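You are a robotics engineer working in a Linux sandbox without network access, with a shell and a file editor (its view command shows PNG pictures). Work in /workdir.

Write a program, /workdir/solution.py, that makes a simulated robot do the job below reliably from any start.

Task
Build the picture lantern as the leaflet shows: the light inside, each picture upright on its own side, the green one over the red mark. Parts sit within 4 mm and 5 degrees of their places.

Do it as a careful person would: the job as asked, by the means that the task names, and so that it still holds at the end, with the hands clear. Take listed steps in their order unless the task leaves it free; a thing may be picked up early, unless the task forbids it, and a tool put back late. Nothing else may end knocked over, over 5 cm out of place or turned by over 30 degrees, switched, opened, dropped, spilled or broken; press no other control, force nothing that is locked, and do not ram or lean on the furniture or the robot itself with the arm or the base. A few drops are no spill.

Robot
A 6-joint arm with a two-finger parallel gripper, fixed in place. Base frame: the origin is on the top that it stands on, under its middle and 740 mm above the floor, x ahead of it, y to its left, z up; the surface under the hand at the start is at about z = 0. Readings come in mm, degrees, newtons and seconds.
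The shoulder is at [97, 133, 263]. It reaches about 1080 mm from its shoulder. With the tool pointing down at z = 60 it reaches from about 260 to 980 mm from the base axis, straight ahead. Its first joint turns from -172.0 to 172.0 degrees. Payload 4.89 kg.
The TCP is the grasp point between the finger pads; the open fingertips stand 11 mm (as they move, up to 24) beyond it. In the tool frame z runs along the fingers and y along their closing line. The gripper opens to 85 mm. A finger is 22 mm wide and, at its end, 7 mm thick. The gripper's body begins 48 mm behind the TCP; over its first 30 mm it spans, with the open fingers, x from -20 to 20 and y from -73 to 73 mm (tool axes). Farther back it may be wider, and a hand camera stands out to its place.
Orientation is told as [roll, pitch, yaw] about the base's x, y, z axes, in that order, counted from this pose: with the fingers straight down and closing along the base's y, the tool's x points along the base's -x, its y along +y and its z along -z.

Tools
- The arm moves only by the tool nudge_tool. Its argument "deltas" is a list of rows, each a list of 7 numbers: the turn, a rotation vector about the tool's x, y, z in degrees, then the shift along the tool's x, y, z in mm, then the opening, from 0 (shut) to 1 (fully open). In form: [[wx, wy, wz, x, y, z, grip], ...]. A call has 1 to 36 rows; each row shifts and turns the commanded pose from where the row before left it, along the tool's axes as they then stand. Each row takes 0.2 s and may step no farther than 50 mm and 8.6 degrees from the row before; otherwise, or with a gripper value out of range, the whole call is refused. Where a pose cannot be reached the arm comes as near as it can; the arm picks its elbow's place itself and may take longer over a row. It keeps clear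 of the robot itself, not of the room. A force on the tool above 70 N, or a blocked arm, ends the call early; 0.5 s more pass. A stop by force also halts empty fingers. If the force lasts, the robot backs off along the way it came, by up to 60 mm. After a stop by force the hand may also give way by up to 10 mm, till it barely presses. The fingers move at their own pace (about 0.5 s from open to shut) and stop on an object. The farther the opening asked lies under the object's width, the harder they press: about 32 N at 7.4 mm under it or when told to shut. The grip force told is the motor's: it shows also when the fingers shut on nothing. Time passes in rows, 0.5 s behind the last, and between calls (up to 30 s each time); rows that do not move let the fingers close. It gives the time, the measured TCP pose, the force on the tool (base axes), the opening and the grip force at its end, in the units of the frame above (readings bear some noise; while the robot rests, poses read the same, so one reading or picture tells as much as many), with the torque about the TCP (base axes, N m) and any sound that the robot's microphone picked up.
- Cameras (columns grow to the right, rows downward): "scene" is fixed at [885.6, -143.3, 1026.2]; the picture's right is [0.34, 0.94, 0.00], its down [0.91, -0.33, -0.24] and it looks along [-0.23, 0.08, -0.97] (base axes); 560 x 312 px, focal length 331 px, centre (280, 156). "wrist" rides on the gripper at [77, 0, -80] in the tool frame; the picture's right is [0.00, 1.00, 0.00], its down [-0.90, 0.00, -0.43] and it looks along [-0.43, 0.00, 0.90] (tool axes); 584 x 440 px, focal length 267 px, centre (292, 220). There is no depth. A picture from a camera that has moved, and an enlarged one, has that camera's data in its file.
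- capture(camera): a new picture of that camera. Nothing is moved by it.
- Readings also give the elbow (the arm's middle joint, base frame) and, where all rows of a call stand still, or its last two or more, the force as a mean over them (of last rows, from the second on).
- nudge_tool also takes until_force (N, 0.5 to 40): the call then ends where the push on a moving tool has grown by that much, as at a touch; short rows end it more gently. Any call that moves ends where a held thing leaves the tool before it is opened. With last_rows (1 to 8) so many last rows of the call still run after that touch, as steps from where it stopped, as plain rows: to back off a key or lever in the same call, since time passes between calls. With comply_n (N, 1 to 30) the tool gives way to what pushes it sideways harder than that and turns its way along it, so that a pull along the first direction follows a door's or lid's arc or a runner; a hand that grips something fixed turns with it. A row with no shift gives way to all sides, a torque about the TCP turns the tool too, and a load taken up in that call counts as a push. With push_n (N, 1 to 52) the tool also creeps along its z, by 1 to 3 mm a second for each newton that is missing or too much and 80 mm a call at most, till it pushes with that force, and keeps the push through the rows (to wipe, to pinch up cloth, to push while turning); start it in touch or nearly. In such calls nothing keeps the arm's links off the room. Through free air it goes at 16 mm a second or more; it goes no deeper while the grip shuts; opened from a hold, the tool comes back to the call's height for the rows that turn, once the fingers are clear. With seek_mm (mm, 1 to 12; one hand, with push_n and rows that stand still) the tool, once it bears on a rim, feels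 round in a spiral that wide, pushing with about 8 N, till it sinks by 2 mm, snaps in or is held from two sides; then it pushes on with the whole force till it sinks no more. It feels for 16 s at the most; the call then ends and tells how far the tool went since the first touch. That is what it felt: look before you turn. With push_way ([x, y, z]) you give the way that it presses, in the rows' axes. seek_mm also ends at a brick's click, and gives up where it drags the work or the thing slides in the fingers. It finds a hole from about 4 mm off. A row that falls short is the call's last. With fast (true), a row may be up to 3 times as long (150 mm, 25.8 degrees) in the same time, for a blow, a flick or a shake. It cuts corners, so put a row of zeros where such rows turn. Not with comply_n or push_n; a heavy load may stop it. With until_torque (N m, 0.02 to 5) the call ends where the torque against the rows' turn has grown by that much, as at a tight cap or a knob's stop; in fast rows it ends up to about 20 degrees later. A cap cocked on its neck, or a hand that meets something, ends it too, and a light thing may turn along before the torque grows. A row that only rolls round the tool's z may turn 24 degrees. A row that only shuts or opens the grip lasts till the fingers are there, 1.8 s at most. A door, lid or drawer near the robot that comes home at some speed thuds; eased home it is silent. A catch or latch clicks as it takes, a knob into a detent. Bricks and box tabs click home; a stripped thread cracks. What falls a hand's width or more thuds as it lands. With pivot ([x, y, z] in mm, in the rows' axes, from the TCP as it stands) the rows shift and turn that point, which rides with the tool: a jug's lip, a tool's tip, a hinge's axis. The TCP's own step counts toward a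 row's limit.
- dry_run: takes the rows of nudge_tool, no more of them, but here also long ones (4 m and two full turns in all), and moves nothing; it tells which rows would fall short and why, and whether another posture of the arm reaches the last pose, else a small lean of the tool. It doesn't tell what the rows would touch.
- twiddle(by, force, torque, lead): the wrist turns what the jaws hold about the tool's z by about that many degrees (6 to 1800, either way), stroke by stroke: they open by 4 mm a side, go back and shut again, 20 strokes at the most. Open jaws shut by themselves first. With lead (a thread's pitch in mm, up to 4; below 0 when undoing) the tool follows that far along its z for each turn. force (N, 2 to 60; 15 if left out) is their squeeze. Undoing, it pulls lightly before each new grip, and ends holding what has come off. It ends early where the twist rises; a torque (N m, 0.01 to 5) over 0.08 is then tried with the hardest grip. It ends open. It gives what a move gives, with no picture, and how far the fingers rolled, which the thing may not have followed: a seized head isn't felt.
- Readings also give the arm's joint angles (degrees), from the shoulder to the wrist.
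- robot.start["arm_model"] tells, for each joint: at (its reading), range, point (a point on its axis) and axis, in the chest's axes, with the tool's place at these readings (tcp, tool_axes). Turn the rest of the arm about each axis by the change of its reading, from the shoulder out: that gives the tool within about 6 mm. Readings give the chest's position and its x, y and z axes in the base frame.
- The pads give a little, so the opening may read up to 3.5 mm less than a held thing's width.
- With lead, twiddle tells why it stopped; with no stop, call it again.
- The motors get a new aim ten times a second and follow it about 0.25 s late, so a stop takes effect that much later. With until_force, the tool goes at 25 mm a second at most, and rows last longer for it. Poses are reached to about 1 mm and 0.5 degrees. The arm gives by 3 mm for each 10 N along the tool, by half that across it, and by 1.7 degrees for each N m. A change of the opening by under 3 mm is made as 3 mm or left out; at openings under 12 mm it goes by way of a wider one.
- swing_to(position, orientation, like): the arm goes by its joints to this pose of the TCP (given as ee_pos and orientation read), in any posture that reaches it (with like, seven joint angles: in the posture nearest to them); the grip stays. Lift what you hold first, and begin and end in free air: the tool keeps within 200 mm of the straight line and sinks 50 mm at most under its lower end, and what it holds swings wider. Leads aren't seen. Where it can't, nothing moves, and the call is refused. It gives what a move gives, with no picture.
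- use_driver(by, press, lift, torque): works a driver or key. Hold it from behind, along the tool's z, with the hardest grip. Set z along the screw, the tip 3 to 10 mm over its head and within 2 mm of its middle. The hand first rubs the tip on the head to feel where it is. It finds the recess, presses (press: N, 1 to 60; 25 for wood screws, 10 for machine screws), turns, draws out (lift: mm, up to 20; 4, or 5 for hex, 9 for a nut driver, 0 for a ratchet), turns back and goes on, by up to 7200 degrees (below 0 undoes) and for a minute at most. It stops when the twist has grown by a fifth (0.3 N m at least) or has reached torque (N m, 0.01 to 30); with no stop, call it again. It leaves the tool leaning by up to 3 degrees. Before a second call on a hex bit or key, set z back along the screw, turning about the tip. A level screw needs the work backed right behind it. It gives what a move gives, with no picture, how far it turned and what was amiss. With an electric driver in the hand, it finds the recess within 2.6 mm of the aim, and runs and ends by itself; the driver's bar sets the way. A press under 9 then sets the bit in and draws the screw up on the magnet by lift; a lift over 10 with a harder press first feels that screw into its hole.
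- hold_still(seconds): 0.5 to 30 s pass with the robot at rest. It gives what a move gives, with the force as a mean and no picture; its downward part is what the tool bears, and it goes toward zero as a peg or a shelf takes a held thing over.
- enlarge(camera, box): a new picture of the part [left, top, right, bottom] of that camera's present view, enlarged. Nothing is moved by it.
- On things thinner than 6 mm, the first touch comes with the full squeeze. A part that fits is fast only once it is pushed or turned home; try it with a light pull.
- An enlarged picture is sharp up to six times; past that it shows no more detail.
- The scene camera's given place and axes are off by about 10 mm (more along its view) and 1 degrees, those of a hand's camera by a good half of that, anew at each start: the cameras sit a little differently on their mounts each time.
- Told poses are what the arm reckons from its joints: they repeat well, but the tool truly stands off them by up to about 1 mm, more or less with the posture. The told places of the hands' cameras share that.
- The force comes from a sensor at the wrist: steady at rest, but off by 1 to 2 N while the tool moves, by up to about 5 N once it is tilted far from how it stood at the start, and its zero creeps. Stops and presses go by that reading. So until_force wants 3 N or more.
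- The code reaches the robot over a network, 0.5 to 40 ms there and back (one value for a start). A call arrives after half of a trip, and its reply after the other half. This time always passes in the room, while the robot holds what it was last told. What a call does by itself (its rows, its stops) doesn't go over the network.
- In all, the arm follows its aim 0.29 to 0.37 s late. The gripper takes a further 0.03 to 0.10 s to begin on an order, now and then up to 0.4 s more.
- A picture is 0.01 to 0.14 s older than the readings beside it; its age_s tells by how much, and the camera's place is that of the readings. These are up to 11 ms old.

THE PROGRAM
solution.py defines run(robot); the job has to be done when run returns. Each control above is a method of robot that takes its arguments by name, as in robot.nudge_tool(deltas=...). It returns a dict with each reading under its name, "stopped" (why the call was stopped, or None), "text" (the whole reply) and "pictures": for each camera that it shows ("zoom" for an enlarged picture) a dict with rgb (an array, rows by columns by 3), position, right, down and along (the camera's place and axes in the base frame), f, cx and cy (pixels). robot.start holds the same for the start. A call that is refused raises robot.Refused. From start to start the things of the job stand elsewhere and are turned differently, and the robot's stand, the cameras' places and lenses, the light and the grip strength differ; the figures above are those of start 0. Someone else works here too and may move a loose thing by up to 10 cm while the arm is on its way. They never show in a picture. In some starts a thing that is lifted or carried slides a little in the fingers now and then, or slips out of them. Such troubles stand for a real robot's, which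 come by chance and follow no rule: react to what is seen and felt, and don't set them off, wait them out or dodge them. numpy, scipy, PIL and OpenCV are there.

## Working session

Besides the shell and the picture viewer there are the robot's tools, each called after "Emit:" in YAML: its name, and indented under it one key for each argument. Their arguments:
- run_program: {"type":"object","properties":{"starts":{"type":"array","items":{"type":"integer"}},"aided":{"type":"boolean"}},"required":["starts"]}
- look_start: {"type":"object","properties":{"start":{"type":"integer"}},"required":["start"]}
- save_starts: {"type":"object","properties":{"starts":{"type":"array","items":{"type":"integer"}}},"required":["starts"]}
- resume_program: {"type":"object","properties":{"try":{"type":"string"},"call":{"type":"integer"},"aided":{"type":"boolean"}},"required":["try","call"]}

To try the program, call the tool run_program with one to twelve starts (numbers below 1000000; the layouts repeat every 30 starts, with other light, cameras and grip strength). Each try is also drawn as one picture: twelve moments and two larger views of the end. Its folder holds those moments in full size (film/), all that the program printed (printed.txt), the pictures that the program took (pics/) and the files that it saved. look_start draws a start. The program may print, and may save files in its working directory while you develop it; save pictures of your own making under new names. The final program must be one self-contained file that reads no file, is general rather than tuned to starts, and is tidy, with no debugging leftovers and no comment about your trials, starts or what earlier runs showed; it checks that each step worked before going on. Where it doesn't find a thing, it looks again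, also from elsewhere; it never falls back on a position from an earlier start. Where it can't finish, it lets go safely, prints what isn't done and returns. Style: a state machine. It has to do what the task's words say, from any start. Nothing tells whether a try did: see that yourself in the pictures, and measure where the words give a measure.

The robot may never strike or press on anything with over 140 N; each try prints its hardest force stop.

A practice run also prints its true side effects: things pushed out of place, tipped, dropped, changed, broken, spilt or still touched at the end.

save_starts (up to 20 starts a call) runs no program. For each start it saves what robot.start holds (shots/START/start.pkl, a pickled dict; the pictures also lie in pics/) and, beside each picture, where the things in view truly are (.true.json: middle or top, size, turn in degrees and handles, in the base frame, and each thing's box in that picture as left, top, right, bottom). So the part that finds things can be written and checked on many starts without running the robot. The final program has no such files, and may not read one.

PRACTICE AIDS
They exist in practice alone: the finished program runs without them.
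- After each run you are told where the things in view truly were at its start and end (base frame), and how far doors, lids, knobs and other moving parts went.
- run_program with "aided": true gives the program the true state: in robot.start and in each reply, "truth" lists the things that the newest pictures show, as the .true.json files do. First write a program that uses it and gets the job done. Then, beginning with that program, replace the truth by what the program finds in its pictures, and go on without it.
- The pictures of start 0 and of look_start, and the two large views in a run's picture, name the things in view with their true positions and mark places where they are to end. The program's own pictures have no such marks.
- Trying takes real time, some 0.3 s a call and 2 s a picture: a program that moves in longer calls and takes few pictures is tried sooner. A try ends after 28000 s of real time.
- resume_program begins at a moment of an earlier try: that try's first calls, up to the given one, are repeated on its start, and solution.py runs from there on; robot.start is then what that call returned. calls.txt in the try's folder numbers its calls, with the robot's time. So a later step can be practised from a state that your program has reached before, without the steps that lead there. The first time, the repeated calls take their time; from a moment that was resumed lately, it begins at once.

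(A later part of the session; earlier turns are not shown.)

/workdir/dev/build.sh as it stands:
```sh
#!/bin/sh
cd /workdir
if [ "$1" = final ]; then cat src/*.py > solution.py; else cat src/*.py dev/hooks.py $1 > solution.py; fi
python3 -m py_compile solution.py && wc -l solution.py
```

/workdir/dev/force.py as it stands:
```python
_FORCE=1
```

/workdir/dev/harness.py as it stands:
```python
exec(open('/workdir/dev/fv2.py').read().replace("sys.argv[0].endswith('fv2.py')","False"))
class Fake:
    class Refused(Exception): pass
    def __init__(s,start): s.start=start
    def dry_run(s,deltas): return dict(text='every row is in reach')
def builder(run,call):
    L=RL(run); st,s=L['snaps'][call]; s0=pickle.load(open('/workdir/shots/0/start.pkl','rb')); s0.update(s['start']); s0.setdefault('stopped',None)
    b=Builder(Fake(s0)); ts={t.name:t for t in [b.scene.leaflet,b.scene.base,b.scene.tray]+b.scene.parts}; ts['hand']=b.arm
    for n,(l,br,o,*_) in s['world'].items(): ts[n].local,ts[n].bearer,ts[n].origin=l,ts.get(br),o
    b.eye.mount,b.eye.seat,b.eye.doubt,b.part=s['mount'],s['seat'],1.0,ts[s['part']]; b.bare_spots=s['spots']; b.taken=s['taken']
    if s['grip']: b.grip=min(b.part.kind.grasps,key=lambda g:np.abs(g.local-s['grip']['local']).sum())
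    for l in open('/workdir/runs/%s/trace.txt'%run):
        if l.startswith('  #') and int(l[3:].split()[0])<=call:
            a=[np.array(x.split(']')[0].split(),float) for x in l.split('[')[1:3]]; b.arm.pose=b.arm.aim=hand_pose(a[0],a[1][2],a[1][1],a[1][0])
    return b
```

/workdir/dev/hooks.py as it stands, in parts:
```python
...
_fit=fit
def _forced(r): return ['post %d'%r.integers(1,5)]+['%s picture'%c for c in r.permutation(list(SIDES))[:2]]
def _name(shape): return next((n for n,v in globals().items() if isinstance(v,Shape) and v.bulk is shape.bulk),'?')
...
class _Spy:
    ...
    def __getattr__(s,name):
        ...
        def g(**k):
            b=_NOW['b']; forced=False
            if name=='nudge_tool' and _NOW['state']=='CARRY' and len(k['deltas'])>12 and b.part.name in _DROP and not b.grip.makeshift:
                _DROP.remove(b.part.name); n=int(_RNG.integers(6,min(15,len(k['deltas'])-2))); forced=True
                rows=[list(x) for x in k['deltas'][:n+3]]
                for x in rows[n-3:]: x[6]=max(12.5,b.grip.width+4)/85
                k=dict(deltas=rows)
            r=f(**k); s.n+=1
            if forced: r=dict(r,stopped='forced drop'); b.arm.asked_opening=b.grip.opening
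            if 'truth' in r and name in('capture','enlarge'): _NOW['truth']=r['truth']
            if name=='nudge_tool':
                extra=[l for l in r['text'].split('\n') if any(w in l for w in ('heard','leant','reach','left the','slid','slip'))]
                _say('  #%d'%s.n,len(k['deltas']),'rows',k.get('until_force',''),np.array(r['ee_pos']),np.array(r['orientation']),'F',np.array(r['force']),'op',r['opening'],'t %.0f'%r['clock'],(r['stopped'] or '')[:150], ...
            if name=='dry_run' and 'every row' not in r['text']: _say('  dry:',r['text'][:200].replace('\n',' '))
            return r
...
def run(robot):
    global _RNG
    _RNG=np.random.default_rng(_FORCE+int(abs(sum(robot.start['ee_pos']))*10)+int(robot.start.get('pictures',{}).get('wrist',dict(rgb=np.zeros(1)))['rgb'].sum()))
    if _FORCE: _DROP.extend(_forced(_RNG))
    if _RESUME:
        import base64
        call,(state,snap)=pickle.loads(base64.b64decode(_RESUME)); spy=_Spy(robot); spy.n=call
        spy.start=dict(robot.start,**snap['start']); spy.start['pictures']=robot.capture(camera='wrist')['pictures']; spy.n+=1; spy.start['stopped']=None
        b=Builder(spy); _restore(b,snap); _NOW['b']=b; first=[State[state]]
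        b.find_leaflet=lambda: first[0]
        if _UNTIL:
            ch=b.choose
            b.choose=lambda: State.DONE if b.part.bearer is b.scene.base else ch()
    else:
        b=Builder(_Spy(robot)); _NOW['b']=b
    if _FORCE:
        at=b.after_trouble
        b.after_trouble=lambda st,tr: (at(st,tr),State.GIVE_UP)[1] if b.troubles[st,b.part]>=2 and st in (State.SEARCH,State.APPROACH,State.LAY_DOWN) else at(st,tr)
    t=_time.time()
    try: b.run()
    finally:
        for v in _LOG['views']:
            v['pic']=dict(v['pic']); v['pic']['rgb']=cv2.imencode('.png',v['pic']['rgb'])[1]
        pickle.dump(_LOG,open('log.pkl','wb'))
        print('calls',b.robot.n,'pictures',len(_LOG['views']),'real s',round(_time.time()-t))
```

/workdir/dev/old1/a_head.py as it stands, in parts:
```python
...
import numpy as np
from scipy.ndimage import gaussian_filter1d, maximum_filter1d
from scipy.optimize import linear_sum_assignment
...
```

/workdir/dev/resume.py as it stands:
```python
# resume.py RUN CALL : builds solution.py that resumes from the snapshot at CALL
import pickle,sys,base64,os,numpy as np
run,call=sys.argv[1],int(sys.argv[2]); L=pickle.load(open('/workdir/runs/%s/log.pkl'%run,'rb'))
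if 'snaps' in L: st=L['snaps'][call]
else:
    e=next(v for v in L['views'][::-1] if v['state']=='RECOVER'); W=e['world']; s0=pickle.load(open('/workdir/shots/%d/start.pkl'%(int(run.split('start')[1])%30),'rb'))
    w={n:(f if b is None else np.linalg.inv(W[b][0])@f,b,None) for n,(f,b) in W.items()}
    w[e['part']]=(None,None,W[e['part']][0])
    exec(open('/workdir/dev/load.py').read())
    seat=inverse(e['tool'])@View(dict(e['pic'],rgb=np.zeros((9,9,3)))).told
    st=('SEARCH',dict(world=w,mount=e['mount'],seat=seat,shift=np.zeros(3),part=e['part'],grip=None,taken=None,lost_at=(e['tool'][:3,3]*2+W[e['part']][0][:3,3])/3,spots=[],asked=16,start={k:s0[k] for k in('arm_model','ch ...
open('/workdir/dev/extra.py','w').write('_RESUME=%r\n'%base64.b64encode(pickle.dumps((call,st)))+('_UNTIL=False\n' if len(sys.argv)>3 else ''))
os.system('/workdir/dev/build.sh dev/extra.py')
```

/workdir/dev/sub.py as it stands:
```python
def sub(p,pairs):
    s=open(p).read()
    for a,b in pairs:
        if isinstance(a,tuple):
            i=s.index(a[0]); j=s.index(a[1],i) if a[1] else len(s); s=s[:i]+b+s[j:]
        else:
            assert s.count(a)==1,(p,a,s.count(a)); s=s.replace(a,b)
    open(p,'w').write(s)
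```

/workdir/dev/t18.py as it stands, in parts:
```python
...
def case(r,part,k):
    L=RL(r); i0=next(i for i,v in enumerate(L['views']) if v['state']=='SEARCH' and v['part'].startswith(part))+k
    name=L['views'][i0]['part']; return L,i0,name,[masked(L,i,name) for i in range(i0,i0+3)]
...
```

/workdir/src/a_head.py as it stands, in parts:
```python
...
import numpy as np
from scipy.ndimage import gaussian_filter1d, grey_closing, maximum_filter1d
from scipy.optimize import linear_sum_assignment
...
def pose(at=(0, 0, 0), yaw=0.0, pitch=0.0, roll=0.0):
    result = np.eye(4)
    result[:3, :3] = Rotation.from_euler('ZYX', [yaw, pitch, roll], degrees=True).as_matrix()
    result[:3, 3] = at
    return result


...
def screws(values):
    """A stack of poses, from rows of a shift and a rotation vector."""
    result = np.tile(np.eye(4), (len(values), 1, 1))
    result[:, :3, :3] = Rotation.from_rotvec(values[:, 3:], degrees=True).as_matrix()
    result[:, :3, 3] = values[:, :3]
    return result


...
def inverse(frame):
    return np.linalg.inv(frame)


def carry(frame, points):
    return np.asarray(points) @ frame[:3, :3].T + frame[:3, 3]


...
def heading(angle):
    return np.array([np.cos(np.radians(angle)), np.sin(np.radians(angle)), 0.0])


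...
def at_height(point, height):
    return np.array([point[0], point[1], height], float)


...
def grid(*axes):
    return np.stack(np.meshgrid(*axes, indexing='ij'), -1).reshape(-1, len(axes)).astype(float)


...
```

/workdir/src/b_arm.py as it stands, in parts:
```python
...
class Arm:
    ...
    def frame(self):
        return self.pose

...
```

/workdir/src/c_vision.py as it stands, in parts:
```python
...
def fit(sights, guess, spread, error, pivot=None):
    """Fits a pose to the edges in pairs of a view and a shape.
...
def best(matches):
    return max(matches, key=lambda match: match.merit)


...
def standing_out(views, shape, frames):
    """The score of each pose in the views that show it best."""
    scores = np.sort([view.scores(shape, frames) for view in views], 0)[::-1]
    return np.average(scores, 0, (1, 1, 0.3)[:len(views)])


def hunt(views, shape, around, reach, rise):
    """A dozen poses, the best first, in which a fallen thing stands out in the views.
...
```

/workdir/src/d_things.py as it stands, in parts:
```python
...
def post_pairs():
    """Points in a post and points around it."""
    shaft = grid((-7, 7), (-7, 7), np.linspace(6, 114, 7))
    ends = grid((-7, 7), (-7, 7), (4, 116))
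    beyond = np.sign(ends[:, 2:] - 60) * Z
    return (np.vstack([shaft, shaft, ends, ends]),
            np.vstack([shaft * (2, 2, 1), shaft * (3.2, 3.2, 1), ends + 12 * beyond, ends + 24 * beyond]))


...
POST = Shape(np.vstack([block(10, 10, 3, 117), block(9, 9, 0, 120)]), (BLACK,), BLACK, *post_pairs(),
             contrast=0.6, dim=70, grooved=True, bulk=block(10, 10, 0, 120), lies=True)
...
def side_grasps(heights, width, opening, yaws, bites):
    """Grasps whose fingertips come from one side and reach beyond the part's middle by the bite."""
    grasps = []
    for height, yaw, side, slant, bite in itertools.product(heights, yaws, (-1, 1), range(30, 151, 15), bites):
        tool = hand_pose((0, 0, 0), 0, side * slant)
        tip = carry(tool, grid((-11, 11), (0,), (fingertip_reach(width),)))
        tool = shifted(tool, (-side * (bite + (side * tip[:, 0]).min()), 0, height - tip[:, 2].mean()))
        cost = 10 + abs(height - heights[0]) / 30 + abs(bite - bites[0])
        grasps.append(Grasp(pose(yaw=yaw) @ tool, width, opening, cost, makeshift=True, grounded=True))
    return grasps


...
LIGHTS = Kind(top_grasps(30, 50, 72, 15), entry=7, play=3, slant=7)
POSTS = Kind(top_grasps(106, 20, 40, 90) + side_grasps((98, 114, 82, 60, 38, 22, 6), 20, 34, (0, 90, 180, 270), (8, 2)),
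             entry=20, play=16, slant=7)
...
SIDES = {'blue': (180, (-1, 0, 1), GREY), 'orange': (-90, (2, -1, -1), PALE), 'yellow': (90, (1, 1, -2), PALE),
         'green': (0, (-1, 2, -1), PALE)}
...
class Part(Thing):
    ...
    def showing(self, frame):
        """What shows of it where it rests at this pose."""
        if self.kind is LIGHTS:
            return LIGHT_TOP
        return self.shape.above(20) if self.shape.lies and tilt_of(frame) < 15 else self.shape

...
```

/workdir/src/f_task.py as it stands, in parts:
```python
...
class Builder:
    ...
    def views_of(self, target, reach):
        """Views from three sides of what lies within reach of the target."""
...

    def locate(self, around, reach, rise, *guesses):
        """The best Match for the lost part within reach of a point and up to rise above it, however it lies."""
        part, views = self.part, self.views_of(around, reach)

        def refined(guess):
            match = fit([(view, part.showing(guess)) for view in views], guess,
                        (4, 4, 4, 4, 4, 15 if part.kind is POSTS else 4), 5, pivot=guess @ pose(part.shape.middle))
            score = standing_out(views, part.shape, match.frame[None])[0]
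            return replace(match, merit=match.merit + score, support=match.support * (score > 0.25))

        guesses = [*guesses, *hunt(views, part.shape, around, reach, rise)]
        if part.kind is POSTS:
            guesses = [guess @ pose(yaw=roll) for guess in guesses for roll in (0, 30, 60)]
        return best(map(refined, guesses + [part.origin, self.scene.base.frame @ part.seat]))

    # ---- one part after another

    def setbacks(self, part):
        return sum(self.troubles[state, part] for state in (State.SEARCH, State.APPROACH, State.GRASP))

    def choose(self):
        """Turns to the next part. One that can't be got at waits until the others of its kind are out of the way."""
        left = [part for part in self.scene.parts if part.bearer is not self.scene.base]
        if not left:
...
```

```bash
cd /workdir && cp /tmp/c_old.py src/c_vision.py && python3 - <<'E'
exec(open('dev/sub.py').read())
sub('src/a_head.py',[("import gaussian_filter1d, grey_closing, maximum_filter1d","import gaussian_filter1d, maximum_filter1d")])
sub('src/f_task.py',[(('    def locate(','    # ---- one part after'),'''    def locate(self, around, reach, rise, *guesses):
        """The best Match for the lost part within reach of a point and up to rise above it, however it lies."""
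        part, views = self.part, self.views_of(around, reach)
        middle, spread = pose(part.shape.middle), np.array([4, 4, 4, 4, 4, 30 if part.kind is POSTS else 4])

        def refined(guess):
            match = fit([(view, part.showing(guess)) for view in views], guess, spread, 5, pivot=guess @ middle)
            score = standing_out(views, part.shape, match.frame[None])[0]
            return replace(match, merit=match.merit + score, support=match.support * (score > 0.25))

        guesses += (part.origin, self.scene.base.frame @ part.seat, *hunt(views, part.shape, around, reach, rise))
        match = best(map(refined, guesses))
        for jolts in np.random.default_rng(0).normal(size=(3, 12, 6)) * spread * 0.6:
            match = best([match, *map(refined, match.frame @ middle @ screws(jolts) @ inverse(middle))])
        return match

''')])
E
cat > dev/t21.py <<'E'
exec(open('/workdir/dev/harness.py').read())
exec(open('/workdir/dev/t18.py').read().split('\n',1)[1].split("if sys.argv")[0])
rng=np.random.default_rng(1)
for r,k,c in (('018_start61',4,(762,195,14)),('018_start71',4,(791,227,14)),('018_start66',4,(769,111,27)),('018_start65',4,(592,187,10)),('018_start61',1,(762,195,14)),('018_start66',1,(769,111,27))):
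    L,i0,name,vs=case(r,'post',k); b=builder(r,[k for k,v in L['snaps'].items() if v[1]['spots']][0]); b.views_of=lambda *a: vs
    for j in range(4 if k==4 else 1):
        t=time.time(); m=b.locate(at_height(c,0)+at_height(rng.normal(size=2)*5,0),30 if k==4 else 250,30); print(r,carry(m.frame,POST.middle)-c,'roll %.0f'%((np.degrees(np.arctan2(*m.frame[2,:2]))+10)%90-10),'sup %.2f mer %.2f %.0fs'%(m.support,m.merit,time.time()-t))
E
python3 dev/t21.py
```

```text
018_start61 [ 0.81 -1.3   0.66] roll 1 sup 0.73 mer 0.94 4s
018_start61 [ 0.81 -1.3   0.64] roll -1 sup 0.72 mer 0.94 4s
018_start61 [ 0.81 -1.28  0.67] roll -1 sup 0.73 mer 0.94 4s
018_start61 [ 0.81 -1.3   0.66] roll 1 sup 0.73 mer 0.94 4s
018_start71 [-1.33 -1.35  0.36] roll 0 sup 0.71 mer 1.04 4s
018_start71 [-1.33 -1.35  0.36] roll 0 sup 0.71 mer 1.04 5s
018_start71 [-1.33 -1.35  0.36] roll 0 sup 0.71 mer 1.04 5s
018_start71 [-1.33 -1.35  0.36] roll -0 sup 0.71 mer 1.04 5s
018_start66 [ 2.01 -1.16 -9.21] roll 1 sup 0.42 mer 0.98 4s
018_start66 [ 2.   -1.16 -9.21] roll 1 sup 0.42 mer 0.98 4s
018_start66 [ 2.01 -1.16 -9.23] roll 1 sup 0.42 mer 0.98 5s
018_start66 [ 2.01 -1.16 -9.21] roll 1 sup 0.42 mer 0.98 5s
018_start65 [-0.22 -1.24  0.55] roll 0 sup 0.93 mer 1.39 5s
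018_start65 [-0.22 -1.24  0.55] roll 0 sup 0.93 mer 1.39 5s
018_start65 [-0.22 -1.24  0.55] roll 0 sup 0.93 mer 1.39 5s
018_start65 [-0.19 -1.24  0.57] roll -0 sup 0.94 mer 1.39 5s
018_start61 [-2.16 -2.59  3.47] roll 28 sup 0.59 mer 1.17 5s
018_start66 [ 1.28  1.04 -1.35] roll -5 sup 0.62 mer 1.14 5s
```

```bash
cd /workdir && python3 - <<'E'
exec(open('dev/sub.py').read())
sub('src/d_things.py',[('''    shaft = grid((-7, 7), (-7, 7), np.linspace(6, 114, 7))
''','''    shaft = np.array([at_height(8 * heading(137.5 * step), 6 + 4 * step) for step in range(28)])
'''),("shaft * (2, 2, 1), shaft * (3.2, 3.2, 1)","shaft * (2.5, 2.5, 1), shaft * (4, 4, 1)")])
E
sed -i 's/range(4 if k==4 else 1)/range(2 if k==4 else 1)/' dev/t21.py; python3 dev/t21.py; python3 dev/t19.py | head -6
```

```text
018_start61 [ 0.8  -1.3   0.65] roll -1 sup 0.72 mer 0.87 5s
018_start61 [ 0.8  -1.31  0.66] roll -1 sup 0.72 mer 0.87 5s
018_start71 [-1.33 -1.35  0.37] roll -0 sup 0.71 mer 1.00 5s
018_start71 [-1.33 -1.35  0.37] roll -0 sup 0.71 mer 1.00 4s
018_start66 [ 1.47  0.06 -0.94] roll 62 sup 0.73 mer 1.01 4s
018_start66 [ 1.47  0.06 -0.94] roll 62 sup 0.73 mer 1.01 5s
018_start65 [-0.22 -1.24  0.56] roll -0 sup 0.93 mer 1.36 4s
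018_start65 [-0.22 -1.24  0.56] roll -0 sup 0.93 mer 1.36 4s
018_start61 [ 0.09 -1.71  5.65] roll -1 sup 0.79 mer 1.11 5s
018_start66 [ 0.68 -2.41  2.65] roll -6 sup 0.75 mer 1.09 5s
018_start61 [ 0.49 -1.09  1.82] 0.6322959189963836
   picks 6 grounded 6 0.7s grip [ 0.   18.42 94.08] in part 60 grounded True angles [ 91.13 -31.47  -0.88] room 3.1 stops [0, 0] 
018_start71 [-1.33 -1.35  0.36] 0.7136136462407647
   picks 78 grounded 78 0.8s grip [ 0.   16.86  4.92] in part 135 grounded True angles [132.6  -45.14  -0.41] room 6.2 stops [0, 0, 0, 0] 
018_start66 [ 1.47  0.06 -0.94] 0.7294253165988243
   picks 0 grounded 0 0.4s NONE
```

```bash
cd /workdir && python3 - <<'E'
exec(open('dev/sub.py').read())
sub('src/d_things.py',[("side_grasps((98, 114, 82, 60, 38, 22, 6), 20, 34, (0, 90, 180, 270), (8, 2))","side_grasps((98, 114, 82, 60, 38, 22, 6), 20, 36, range(0, 360, 30), (8, 2))"),
("abs(bite - bites[0])\n","abs(bite - bites[0]) + 4 * (yaw % 90 > 0)\n")])
E
python3 dev/t19.py | head -6; python3 dev/resume.py 018_start63 206 x
```

```text
018_start61 [ 0.49 -1.09  1.82] 0.6322959189963836
   picks 6 grounded 6 2.1s grip [ 0.   18.42 94.08] in part 60 grounded True angles [ 91.13 -31.47  -0.88] room 3.1 stops [0, 0] 
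018_start71 [-1.33 -1.35  0.36] 0.7136136462407647
   picks 78 grounded 78 2.0s grip [ 0.   16.86  4.92] in part 135 grounded True angles [132.6  -45.14  -0.41] room 6.2 stops [0, 0, 0, 0] 
018_start66 [ 1.47  0.06 -0.94] 0.7294253165988243
   picks 57 grounded 57 1.3s grip [ -8.43  14.6  -11.08] in part 135 grounded True angles [-14.24 -39.15   3.15] room 4.1 stops [0, 0, 0] 
1757 solution.py
```

```bash
cd /workdir && python3 - <<'E'
exec(open('dev/sub.py').read())
sub('dev/hooks.py',[
("for c in r.permutation(list(SIDES))[:2]]","for c in r.permutation(list(SIDES))[:2]]+[['light'],['roof'],['roof']][r.integers(3)]"),
("n=int(_RNG.integers(6,min(15,len(k['deltas'])-2)))","n=min(int(_RNG.integers(7,17)),len(k['deltas'])-3)"),
("if b.troubles[st,b.part]>=2 and","if b.troubles[st,b.part]>=5 and"),
])
E
echo "_FORCE=2" > dev/force.py; dev/build.sh dev/force.py
```

```text
1756 solution.py
```

Emit:
run_program:
  starts: [72,73,74,75,76,77,78,79,80,81]
  aided: true

```text
start 72: the program ran to its end; ended at 496 s after 308 calls; force stops 0; side effects: none; picture: runs/019_start72/film.png
truly, at the start (base frame, mm): lantern base middle [549.0, 47.0, 17.0], turned 72.0 degrees; puck light middle [737.0, -21.0, 13.0], turned 93.0 degrees; lantern roof middle [363.0, -211.0, 34.0], turned 54.0 degrees; grooved post middle [661.0, 210.0, 64.0], turned 43.0 degrees; picture panel middle [794.0, 303.0, 49.0], turned 43.0 degrees; grooved post middle [703.0, 249.0, 64.0], turned 43.0 degrees; picture panel middle [857.0, 235.0, 49.0], turned 43.0 degrees; grooved post middle [722.0, 144.0, 64.0], turned 43.0 degrees; picture panel middle [763.0, 336.0, 49.0], turned 43.0 degrees; grooved post middle [765.0, 183.0, 64.0], turned 43.0 degrees; picture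 panel middle [824.0, 270.0, 49.0], turned 43.0 degrees; lantern panel tray middle [761.0, 241.0, 11.0], turned 43.0 degrees; leaflet middle [329.0, 195.0, 133.0], turned 51.0 degrees
truly, at the end (base frame, mm): lantern base middle [549.0, 47.0, 17.0], turned 72.0 degrees; puck light middle [549.0, 47.0, 39.0], turned 56.0 degrees; lantern roof middle [363.0, -211.0, 34.0], turned 54.0 degrees; grooved post middle [578.0, -10.0, 66.0], turned -18.0 degrees; picture panel middle [506.0, 61.0, 71.0], turned -108.0 degrees; grooved post middle [605.0, 76.0, 66.0], turned -18.0 degrees; picture panel middle [536.0, 4.0, 71.0], turned -18.0 degrees; grooved post middle [492.0, 18.0, 66.0], turned -108.0 degrees; picture panel middle [752.0, 221.0, 30.0], turned 83.0 degrees; grooved post middle [520.0, 104.0, 66.0], turned 73.0 degrees; picture panel middle [822.0, 272.0, 49.0], turned 43.0 degrees; leaflet middle [326.0, 198.0, 133.0], turned 50.0 degrees; label printer middle [110.0, 636.0, 195.0], turned -135.0 degrees
CARRY (post 4): a move ended early (forced drop)
CARRY (yellow picture): a move ended early (forced drop)
CARRY (yellow picture): the base is not in sight
CARRY (yellow picture): the base is not in sight
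CARRY (yellow picture): the base is not in sight
CARRY (yellow picture): the base is not in sight
CARRY (yellow picture): the base is not in sight
CARRY (yellow picture): the base is not in sight
CARRY (yellow picture): the base is not in sight
Not done: yellow picture, green picture, roof.
calls 308 pictures 79 real s 524

start 73: the program ran to its end; ended at 1552 s after 882 calls; force stops 0; side effects: none; picture: runs/019_start73/film.png
truly, at the start (base frame, mm): lantern base middle [616.0, -7.0, 17.0], turned 37.0 degrees; puck light middle [349.0, -113.0, 17.0], turned 42.0 degrees; lantern roof middle [306.0, -239.0, 34.0], turned 44.0 degrees; grooved post middle [681.0, 161.0, 64.0], turned 44.0 degrees; picture panel middle [813.0, 256.0, 49.0], turned 44.0 degrees; grooved post middle [723.0, 201.0, 64.0], turned 44.0 degrees; picture panel middle [877.0, 190.0, 49.0], turned 44.0 degrees; grooved post middle [743.0, 96.0, 64.0], turned 44.0 degrees; picture panel middle [781.0, 289.0, 49.0], turned 44.0 degrees; grooved post middle [785.0, 136.0, 64.0], turned 44.0 degrees; picture panel middle [843.0, 224.0, 49.0], turned 44.0 degrees; leaflet middle [386.0, 202.0, 133.0], turned 47.0 degrees; lantern panel tray middle [780.0, 194.0, 11.0], turned 44.0 degrees
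truly, at the end (base frame, mm): lantern base middle [616.0, -7.0, 17.0], turned 37.0 degrees; puck light middle [616.0, -8.0, 39.0], turned 24.0 degrees; lantern roof middle [306.0, -239.0, 34.0], turned 44.0 degrees; grooved post middle [607.0, -70.0, 66.0], turned -53.0 degrees; picture panel middle [812.0, 256.0, 49.0], turned 44.0 degrees; grooved post middle [679.0, -17.0, 66.0], turned -53.0 degrees; picture panel middle [877.0, 189.0, 49.0], turned 44.0 degrees; grooved post middle [662.0, 51.0, 33.0], turned 143.0 degrees; picture panel middle [781.0, 288.0, 49.0], turned 44.0 degrees; grooved post middle [625.0, 56.0, 66.0], turned 37.0 degrees; picture panel middle [843.0, 224.0, 49.0], turned 44.0 degrees; leaflet middle [383.0, 205.0, 133.0], turned 46.0 degrees
CARRY (light): a move ended early (forced drop)
CARRY (post 1): a move ended early (forced drop)
APPROACH (post 1): there is no way to take it
APPROACH (post 1): there is no way to take it
SEARCH (post 1): it was not found
APPROACH (post 1): there is no way to take it
SEARCH (post 1): there is no headway
SEARCH (post 1): there is no headway
SEARCH (post 1): there is no headway
SEARCH (post 1): there is no headway
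SEARCH (post 1): there is no headway
Not done: post 1, blue picture, orange picture, yellow picture, green picture, roof.
calls 882 pictures 278 real s 1594

start 74: the program ran to its end; ended at 424 s after 231 calls; force stops 0; side effects: none; picture: runs/019_start74/film.png
truly, at the start (base frame, mm): lantern base middle [613.0, 18.0, 17.0], turned 24.0 degrees; puck light middle [486.0, -121.0, 17.0], turned 47.0 degrees; lantern roof middle [389.0, -217.0, 34.0], turned 57.0 degrees; grooved post middle [714.0, 191.0, 64.0], turned 45.0 degrees; picture panel middle [844.0, 288.0, 49.0], turned 45.0 degrees; grooved post middle [755.0, 232.0, 64.0], turned 45.0 degrees; picture panel middle [909.0, 223.0, 49.0], turned 45.0 degrees; grooved post middle [778.0, 127.0, 64.0], turned 45.0 degrees; picture panel middle [812.0, 321.0, 49.0], turned 45.0 degrees; grooved post middle [819.0, 168.0, 64.0], turned 45.0 degrees; picture panel middle [875.0, 257.0, 49.0], turned 45.0 degrees; leaflet middle [438.0, 237.0, 133.0], turned 44.0 degrees; lantern panel tray middle [813.0, 226.0, 11.0], turned 45.0 degrees
truly, at the end (base frame, mm): lantern base middle [613.0, 18.0, 17.0], turned 24.0 degrees; puck light middle [613.0, 18.0, 39.0], turned 131.0 degrees; lantern roof middle [389.0, -217.0, 34.0], turned 57.0 degrees; grooved post middle [590.0, -41.0, 66.0], turned -66.0 degrees; picture panel middle [824.0, 300.0, 55.0], turned 45.0 degrees; grooved post middle [672.0, -5.0, 66.0], turned 24.0 degrees; picture panel middle [910.0, 223.0, 49.0], turned 46.0 degrees; grooved post middle [554.0, 41.0, 66.0], turned 114.0 degrees; picture panel middle [811.0, 321.0, 49.0], turned 46.0 degrees; grooved post middle [636.0, 77.0, 66.0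], turned 24.0 degrees; picture panel middle [878.0, 255.0, 49.0], turned 46.0 degrees; label printer lid middle [208.0, 613.0, 279.0], turned to -0.0 degrees (shut 0.0, open 92.0); leaflet middle [435.0, 239.0, 133.0], turned 43.0 degrees; label printer middle [180.0, 636.0, 195.0], turned -135.0 degrees
truly, parts that move: label printer lid turns from 0 (shut) to 92 (open) degrees: -0 at the start, -0 to -0 on the way, -0 at the end
CARRY (post 1): a move ended early (forced drop)
CARRY (blue picture): a move ended early (forced drop)
LAY_DOWN (blue picture): there is no room to lay it down
LAY_DOWN (blue picture): there is no room to lay it down
LAY_DOWN (blue picture): there is no room to lay it down
LAY_DOWN (blue picture): there is no room to lay it down
LAY_DOWN (blue picture): there is no room to lay it down
LAY_DOWN (blue picture): there is no room to lay it down
Not done: blue picture, orange picture, yellow picture, green picture, roof.
calls 231 pictures 55 real s 440

start 75: the program ran to its end; ended at 418 s after 261 calls; force stops 0; side effects: none; picture: runs/019_start75/film.png
truly, at the start (base frame, mm): lantern base middle [681.0, 45.0, 17.0], turned 28.0 degrees; puck light middle [488.0, -119.0, 17.0], turned -178.0 degrees; lantern roof middle [421.0, -225.0, 34.0], turned 74.0 degrees; grooved post middle [748.0, 230.0, 64.0], turned 45.0 degrees; picture panel middle [878.0, 327.0, 49.0], turned 45.0 degrees; grooved post middle [789.0, 271.0, 64.0], turned 45.0 degrees; picture panel middle [943.0, 262.0, 49.0], turned 45.0 degrees; grooved post middle [812.0, 166.0, 64.0], turned 45.0 degrees; picture panel middle [846.0, 360.0, 49.0], turned 45.0 degrees; grooved post middle [853.0, 207.0, 64.0], turned 45.0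 degrees; picture panel middle [909.0, 296.0, 49.0], turned 45.0 degrees; leaflet middle [458.0, 274.0, 133.0], turned 51.0 degrees; label printer lid middle [243.0, 648.0, 279.0], turned to -0.0 degrees (shut 0.0, open 92.0); label printer middle [216.0, 672.0, 195.0], turned -135.0 degrees
truly, at the end (base frame, mm): lantern base middle [681.0, 45.0, 17.0], turned 28.0 degrees; puck light middle [682.0, 45.0, 39.0], turned -90.0 degrees; lantern roof middle [421.0, -225.0, 34.0], turned 74.0 degrees; grooved post middle [663.0, -16.0, 66.0], turned -62.0 degrees; picture panel middle [930.0, 381.0, 50.0], turned -135.0 degrees; grooved post middle [742.0, 26.0, 66.0], turned 28.0 degrees; picture panel middle [943.0, 262.0, 49.0], turned 45.0 degrees; grooved post middle [621.0, 63.0, 66.0], turned 118.0 degrees; picture panel middle [846.0, 360.0, 49.0], turned 45.0 degrees; grooved post middle [700.0, 106.0, 66.0], turned 28.0 degrees; picture panel middle [909.0, 297.0, 49.0], turned 45.0 degrees; lantern panel tray middle [847.0, 266.0, 11.0], turned 45.0 degrees; leaflet middle [458.0, 274.0, 133.0], turned 51.0 degrees
truly, parts that move: label printer lid turns from 0 (shut) to 92 (open) degrees: -0 at the start, -0 to -0 on the way, -0 at the end
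CARRY (post 4): a move ended early (forced drop)
SEAT (blue picture): it stopped 73 mm over its seat
SEAT (blue picture): it stopped 82 mm over its seat
SEAT (blue picture): it stopped 63 mm over its seat
SEAT (blue picture): it stopped 64 mm over its seat
SEAT (blue picture): it stopped 62 mm over its seat
SEAT (blue picture): it stopped 62 mm over its seat
SEAT (blue picture): it stopped 56 mm over its seat
SEAT (blue picture): it stopped 62 mm over its seat
Not done: blue picture, orange picture, yellow picture, green picture, roof.
calls 261 pictures 61 real s 471

start 76: the program ran to its end; ended at 475 s after 258 calls; force stops 0; side effects: none; picture: runs/019_start76/film.png
truly, at the start (base frame, mm): lantern base middle [611.0, -2.0, 17.0], turned 59.0 degrees; puck light middle [681.0, -119.0, 13.0], turned 149.0 degrees; lantern roof middle [336.0, -243.0, 34.0], turned 41.0 degrees; grooved post middle [684.0, 166.0, 64.0], turned 46.0 degrees; picture panel middle [813.0, 266.0, 49.0], turned 46.0 degrees; grooved post middle [725.0, 208.0, 64.0], turned 46.0 degrees; picture panel middle [879.0, 202.0, 49.0], turned 46.0 degrees; grooved post middle [749.0, 104.0, 64.0], turned 46.0 degrees; picture panel middle [780.0, 298.0, 49.0], turned 46.0 degrees; grooved post middle [789.0, 145.0, 64.0], turned 46.0 degrees; picture panel middle [844.0, 235.0, 49.0], turned 46.0 degrees; leaflet middle [389.0, 174.0, 133.0], turned 45.0 degrees; lantern panel tray middle [783.0, 203.0, 11.0], turned 46.0 degrees
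truly, at the end (base frame, mm): lantern base middle [611.0, -2.0, 17.0], turned 59.0 degrees; puck light middle [611.0, -1.0, 39.0], turned 163.0 degrees; lantern roof middle [336.0, -243.0, 34.0], turned 41.0 degrees; grooved post middle [732.0, 168.0, 14.0], turned 139.0 degrees; picture panel middle [813.0, 266.0, 49.0], turned 46.0 degrees; grooved post middle [672.0, 14.0, 66.0], turned -31.0 degrees; picture panel middle [879.0, 202.0, 49.0], turned 46.0 degrees; grooved post middle [549.0, -17.0, 66.0], turned -121.0 degrees; picture panel middle [780.0, 297.0, 49.0], turned 46.0 degrees; grooved post middle [595.0, 60.0, 66.0], turned 149.0 degrees; picture panel middle [846.0, 234.0, 49.0], turned 46.0 degrees; leaflet middle [386.0, 176.0, 133.0], turned 44.0 degrees
CARRY (post 2): a move ended early (forced drop)
APPROACH (post 2): there is no way to take it
APPROACH (post 2): there is no way to take it
APPROACH (post 2): there is no way to take it
APPROACH (post 2): there is no way to take it
APPROACH (post 2): there is no way to take it
APPROACH (post 2): there is no way to take it
Not done: post 2, blue picture, orange picture, yellow picture, green picture, roof.
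calls 258 pictures 72 real s 481

start 77: the program ran to its end; ended at 816 s after 462 calls; force stops 0; side effects: none; picture: runs/019_start77/film.png
truly, at the start (base frame, mm): lantern base middle [585.0, 26.0, 17.0], turned 61.0 degrees; puck light middle [519.0, -86.0, 13.0], turned -150.0 degrees; lantern roof middle [311.0, -217.0, 34.0], turned 35.0 degrees; grooved post middle [644.0, 189.0, 64.0], turned 47.0 degrees; picture panel middle [770.0, 291.0, 49.0], turned 47.0 degrees; grooved post middle [683.0, 231.0, 64.0], turned 47.0 degrees; picture panel middle [838.0, 229.0, 49.0], turned 47.0 degrees; grooved post middle [710.0, 128.0, 64.0], turned 47.0 degrees; picture panel middle [736.0, 323.0, 49.0], turned 47.0 degrees; grooved post middle [749.0, 170.0, 64.0], turned 47.0 degrees; picture panel middle [802.0, 262.0, 49.0], turned 47.0 degrees; leaflet middle [357.0, 219.0, 133.0], turned 37.0 degrees
truly, at the end (base frame, mm): lantern base middle [585.0, 26.0, 17.0], turned 61.0 degrees; puck light middle [585.0, 26.0, 39.0], turned 175.0 degrees; lantern roof middle [311.0, -217.0, 34.0], turned 35.0 degrees; grooved post middle [602.0, -35.0, 66.0], turned -29.0 degrees; picture panel middle [769.0, 293.0, 49.0], turned 47.0 degrees; grooved post middle [646.0, 43.0, 66.0], turned -29.0 degrees; picture panel middle [837.0, 229.0, 49.0], turned 47.0 degrees; grooved post middle [523.0, 8.0, 66.0], turned 61.0 degrees; picture panel middle [736.0, 323.0, 49.0], turned 47.0 degrees; grooved post middle [567.0, 87.0, 66.0], turned 61.0 degrees; picture panel middle [803.0, 261.0, 49.0], turned 47.0 degrees; leaflet middle [349.0, 226.0, 133.0], turned 36.0 degrees
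GRASP (light): it is not between the fingers
CARRY (light): a move ended early (forced drop)
CARRY (post 1): a move ended early (forced drop)
CHECK (post 1): it may not be in its place
SEARCH (post 1): it was not found
APPROACH (post 1): there is no way to take it
GRASP (post 1): it is not between the fingers
APPROACH (post 1): there is no way to take it
APPROACH (post 1): there is no way to take it
APPROACH (post 1): there is no way to take it
APPROACH (post 1): there is no way to take it
APPROACH (post 1): there is no way to take it
Not done: post 1, blue picture, orange picture, yellow picture, green picture, roof.
calls 462 pictures 131 real s 809

start 78: the program ran to its end; ended at 557 s after 318 calls; force stops 0; side effects: none; picture: runs/019_start78/film.png
truly, at the start (base frame, mm): lantern base middle [551.0, 3.0, 17.0], turned 51.0 degrees; puck light middle [455.0, -74.0, 13.0], turned 144.0 degrees; lantern roof middle [311.0, -219.0, 34.0], turned 54.0 degrees; grooved post middle [643.0, 191.0, 64.0], turned 45.0 degrees; picture panel middle [774.0, 289.0, 49.0], turned 45.0 degrees; grooved post middle [684.0, 232.0, 64.0], turned 45.0 degrees; picture panel middle [839.0, 224.0, 49.0], turned 45.0 degrees; grooved post middle [707.0, 127.0, 64.0], turned 45.0 degrees; picture panel middle [741.0, 321.0, 49.0], turned 45.0 degrees; grooved post middle [748.0, 168.0, 64.0], turned 45.0 degrees; picture panel middle [805.0, 258.0, 49.0], turned 45.0 degrees; leaflet middle [355.0, 231.0, 133.0], turned 39.0 degrees
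truly, at the end (base frame, mm): lantern base middle [551.0, 3.0, 17.0], turned 51.0 degrees; puck light middle [455.0, -74.0, 13.0], turned 144.0 degrees; lantern roof middle [311.0, -219.0, 34.0], turned 54.0 degrees; grooved post middle [643.0, 191.0, 64.0], turned 45.0 degrees; picture panel middle [774.0, 289.0, 49.0], turned 45.0 degrees; grooved post middle [684.0, 232.0, 64.0], turned 45.0 degrees; picture panel middle [839.0, 224.0, 49.0], turned 45.0 degrees; grooved post middle [707.0, 127.0, 64.0], turned 45.0 degrees; picture panel middle [741.0, 321.0, 49.0], turned 45.0 degrees; grooved post middle [748.0, 168.0, 64.0], turned 45.0 degrees; picture panel middle [805.0, 258.0, 49.0], turned 45.0 degrees; leaflet middle [345.0, 243.0, 133.0], turned 37.0 degrees
FIND_BASE: there is no headway
FIND_BASE: there is no headway
FIND_BASE: there is no headway
FIND_BASE: there is no headway
Not done: light, post 1, post 2, post 3, post 4, blue picture, orange picture, yellow picture, green picture, roof.
calls 318 pictures 139 real s 444

start 79: the program ran to its end; ended at 1535 s after 853 calls; force stops 0; side effects: none; picture: runs/019_start79/film.png
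truly, at the start (base frame, mm): lantern base middle [513.0, 60.0, 17.0], turned 32.0 degrees; puck light middle [363.0, -63.0, 17.0], turned -108.0 degrees; lantern roof middle [261.0, -199.0, 34.0], turned 123.0 degrees; grooved post middle [613.0, 241.0, 64.0], turned 42.0 degrees; picture panel middle [748.0, 332.0, 49.0], turned 42.0 degrees; grooved post middle [656.0, 280.0, 64.0], turned 42.0 degrees; picture panel middle [809.0, 263.0, 49.0], turned 42.0 degrees; grooved post middle [673.0, 174.0, 64.0], turned 42.0 degrees; picture panel middle [717.0, 366.0, 49.0], turned 42.0 degrees; grooved post middle [716.0, 213.0, 64.0], turned 42.0 degrees; picture panel middle [777.0, 299.0, 49.0], turned 42.0 degrees; leaflet middle [295.0, 241.0, 133.0], turned 51.0 degrees; lantern panel tray middle [713.0, 271.0, 11.0], turned 42.0 degrees
truly, at the end (base frame, mm): lantern base middle [519.0, 66.0, 17.0], turned 36.0 degrees; puck light middle [519.0, 66.0, 39.0], turned -88.0 degrees; lantern roof middle [261.0, -199.0, 34.0], turned 123.0 degrees; grooved post middle [630.0, 195.0, 18.0], turned -45.0 degrees; picture panel middle [748.0, 332.0, 49.0], turned 42.0 degrees; grooved post middle [582.0, 56.0, 66.0], turned 36.0 degrees; picture panel middle [809.0, 263.0, 49.0], turned 42.0 degrees; grooved post middle [456.0, 76.0, 66.0], turned 126.0 degrees; picture panel middle [717.0, 366.0, 49.0], turned 42.0 degrees; grooved post middle [529.0, 129.0, 66.0], turned 36.0 degrees; picture panel middle [777.0, 300.0, 49.0], turned 42.0 degrees; leaflet middle [289.0, 247.0, 133.0], turned 51.0 degrees
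CARRY (post 2): a move ended early (forced drop)
APPROACH (post 2): there is no way to take it
APPROACH (post 2): there is no way to take it
SEARCH (post 2): it was not found
GRASP (post 2): it is not between the fingers
SEARCH (post 2): there is no headway
SEARCH (post 2): there is no headway
SEARCH (post 2): there is no headway
SEARCH (post 2): there is no headway
SEARCH (post 2): there is no headway
Not done: post 2, blue picture, orange picture, yellow picture, green picture, roof.
calls 853 pictures 269 real s 1553

start 80: the program ran to its end; ended at 549 s after 290 calls; force stops 0; side effects: none; picture: runs/019_start80/film.png
truly, at the start (base frame, mm): lantern base middle [549.0, -57.0, 17.0], turned 50.0 degrees; puck light middle [692.0, -130.0, 13.0], turned 85.0 degrees; lantern roof middle [296.0, -269.0, 34.0], turned 41.0 degrees; grooved post middle [643.0, 120.0, 64.0], turned 45.0 degrees; picture panel middle [774.0, 218.0, 49.0], turned 45.0 degrees; grooved post middle [684.0, 161.0, 64.0], turned 45.0 degrees; picture panel middle [839.0, 153.0, 49.0], turned 45.0 degrees; grooved post middle [707.0, 57.0, 64.0], turned 45.0 degrees; picture panel middle [741.0, 250.0, 49.0], turned 45.0 degrees; grooved post middle [748.0, 98.0, 64.0], turned 45.0 degrees; picture panel middle [805.0, 187.0, 49.0], turned 45.0 degrees; leaflet middle [356.0, 153.0, 133.0], turned 43.0 degrees; lantern panel tray middle [742.0, 156.0, 11.0], turned 45.0 degrees
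truly, at the end (base frame, mm): lantern base middle [549.0, -57.0, 17.0], turned 50.0 degrees; puck light middle [549.0, -57.0, 39.0], turned 90.0 degrees; lantern roof middle [296.0, -269.0, 34.0], turned 41.0 degrees; grooved post middle [554.0, -120.0, 66.0], turned -40.0 degrees; picture panel middle [774.0, 218.0, 49.0], turned 45.0 degrees; grooved post middle [612.0, -51.0, 66.0], turned -40.0 degrees; picture panel middle [840.0, 154.0, 49.0], turned 45.0 degrees; grooved post middle [485.0, -62.0, 66.0], turned -130.0 degrees; picture panel middle [742.0, 251.0, 49.0], turned 45.0 degrees; grooved post middle [633.0, 50.0, 16.0], turned -42.0 degrees; picture panel middle [806.0, 187.0, 49.0], turned 45.0 degrees; leaflet middle [350.0, 158.0, 133.0], turned 43.0 degrees
CARRY (post 3): a move ended early (forced drop)
SEARCH (post 3): it was not found
APPROACH (post 3): there is no way to take it
APPROACH (post 3): there is no way to take it
APPROACH (post 3): there is no way to take it
APPROACH (post 3): there is no way to take it
APPROACH (post 3): there is no way to take it
APPROACH (post 3): there is no way to take it
Not done: post 3, blue picture, orange picture, yellow picture, green picture, roof.
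calls 290 pictures 84 real s 566

start 81: the program ran to its end; ended at 728 s after 443 calls; force stops 0; side effects: none; picture: runs/019_start81/film.png
truly, at the start (base frame, mm): lantern base middle [606.0, 6.0, 17.0], turned 60.0 degrees; puck light middle [501.0, -107.0, 13.0], turned 105.0 degrees; lantern roof middle [308.0, -266.0, 34.0], turned 48.0 degrees; grooved post middle [700.0, 180.0, 64.0], turned 42.0 degrees; picture panel middle [834.0, 271.0, 49.0], turned 42.0 degrees; grooved post middle [742.0, 219.0, 64.0], turned 42.0 degrees; picture panel middle [896.0, 203.0, 49.0], turned 42.0 degrees; grooved post middle [760.0, 113.0, 64.0], turned 42.0 degrees; picture panel middle [803.0, 305.0, 49.0], turned 42.0 degrees; grooved post middle [803.0, 152.0, 64.0], turned 42.0 degrees; picture panel middle [864.0, 239.0, 49.0], turned 42.0 degrees; leaflet middle [372.0, 163.0, 133.0], turned 38.0 degrees; lantern panel tray middle [800.0, 211.0, 11.0], turned 42.0 degrees
truly, at the end (base frame, mm): lantern base middle [606.0, 6.0, 17.0], turned 60.0 degrees; puck light middle [606.0, 7.0, 39.0], turned 120.0 degrees; lantern roof middle [469.0, -180.0, 39.0], turned 50.0 degrees; grooved post middle [623.0, -55.0, 66.0], turned -30.0 degrees; picture panel middle [567.0, 29.0, 71.0], turned 60.0 degrees; grooved post middle [667.0, 23.0, 66.0], turned -30.0 degrees; picture panel middle [583.0, -33.0, 71.0], turned -30.0 degrees; grooved post middle [545.0, -10.0, 66.0], turned -120.0 degrees; picture panel middle [629.0, 45.0, 71.0], turned 150.0 degrees; grooved post middle [589.0, 68.0, 66.0], turned 60.0 degrees; picture panel middle [645.0, -17.0, 71.0], turned 60.0 degrees; leaflet middle [366.0, 170.0, 133.0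], turned 37.0 degrees; label printer middle [145.0, 601.0, 195.0], turned -135.0 degrees
CARRY (post 1): a move ended early (forced drop)
CARRY (blue picture): a move ended early (forced drop)
CARRY (green picture): a move ended early (forced drop)
CARRY (roof): a move ended early (forced drop)
SEAT (roof): it stopped 8 mm over its seat
SEAT (roof): it stopped 8 mm over its seat
SEAT (roof): it stopped 10 mm over its seat
SEAT (roof): it stopped 10 mm over its seat
SEAT (roof): it stopped 10 mm over its seat
SEAT (roof): it stopped 10 mm over its seat
SEAT (roof): it stopped 11 mm over its seat
CARRY (roof): the base is not in sight
SEAT (roof): it stopped 10 mm over its seat
Not done: roof.
calls 443 pictures 101 real s 749
```

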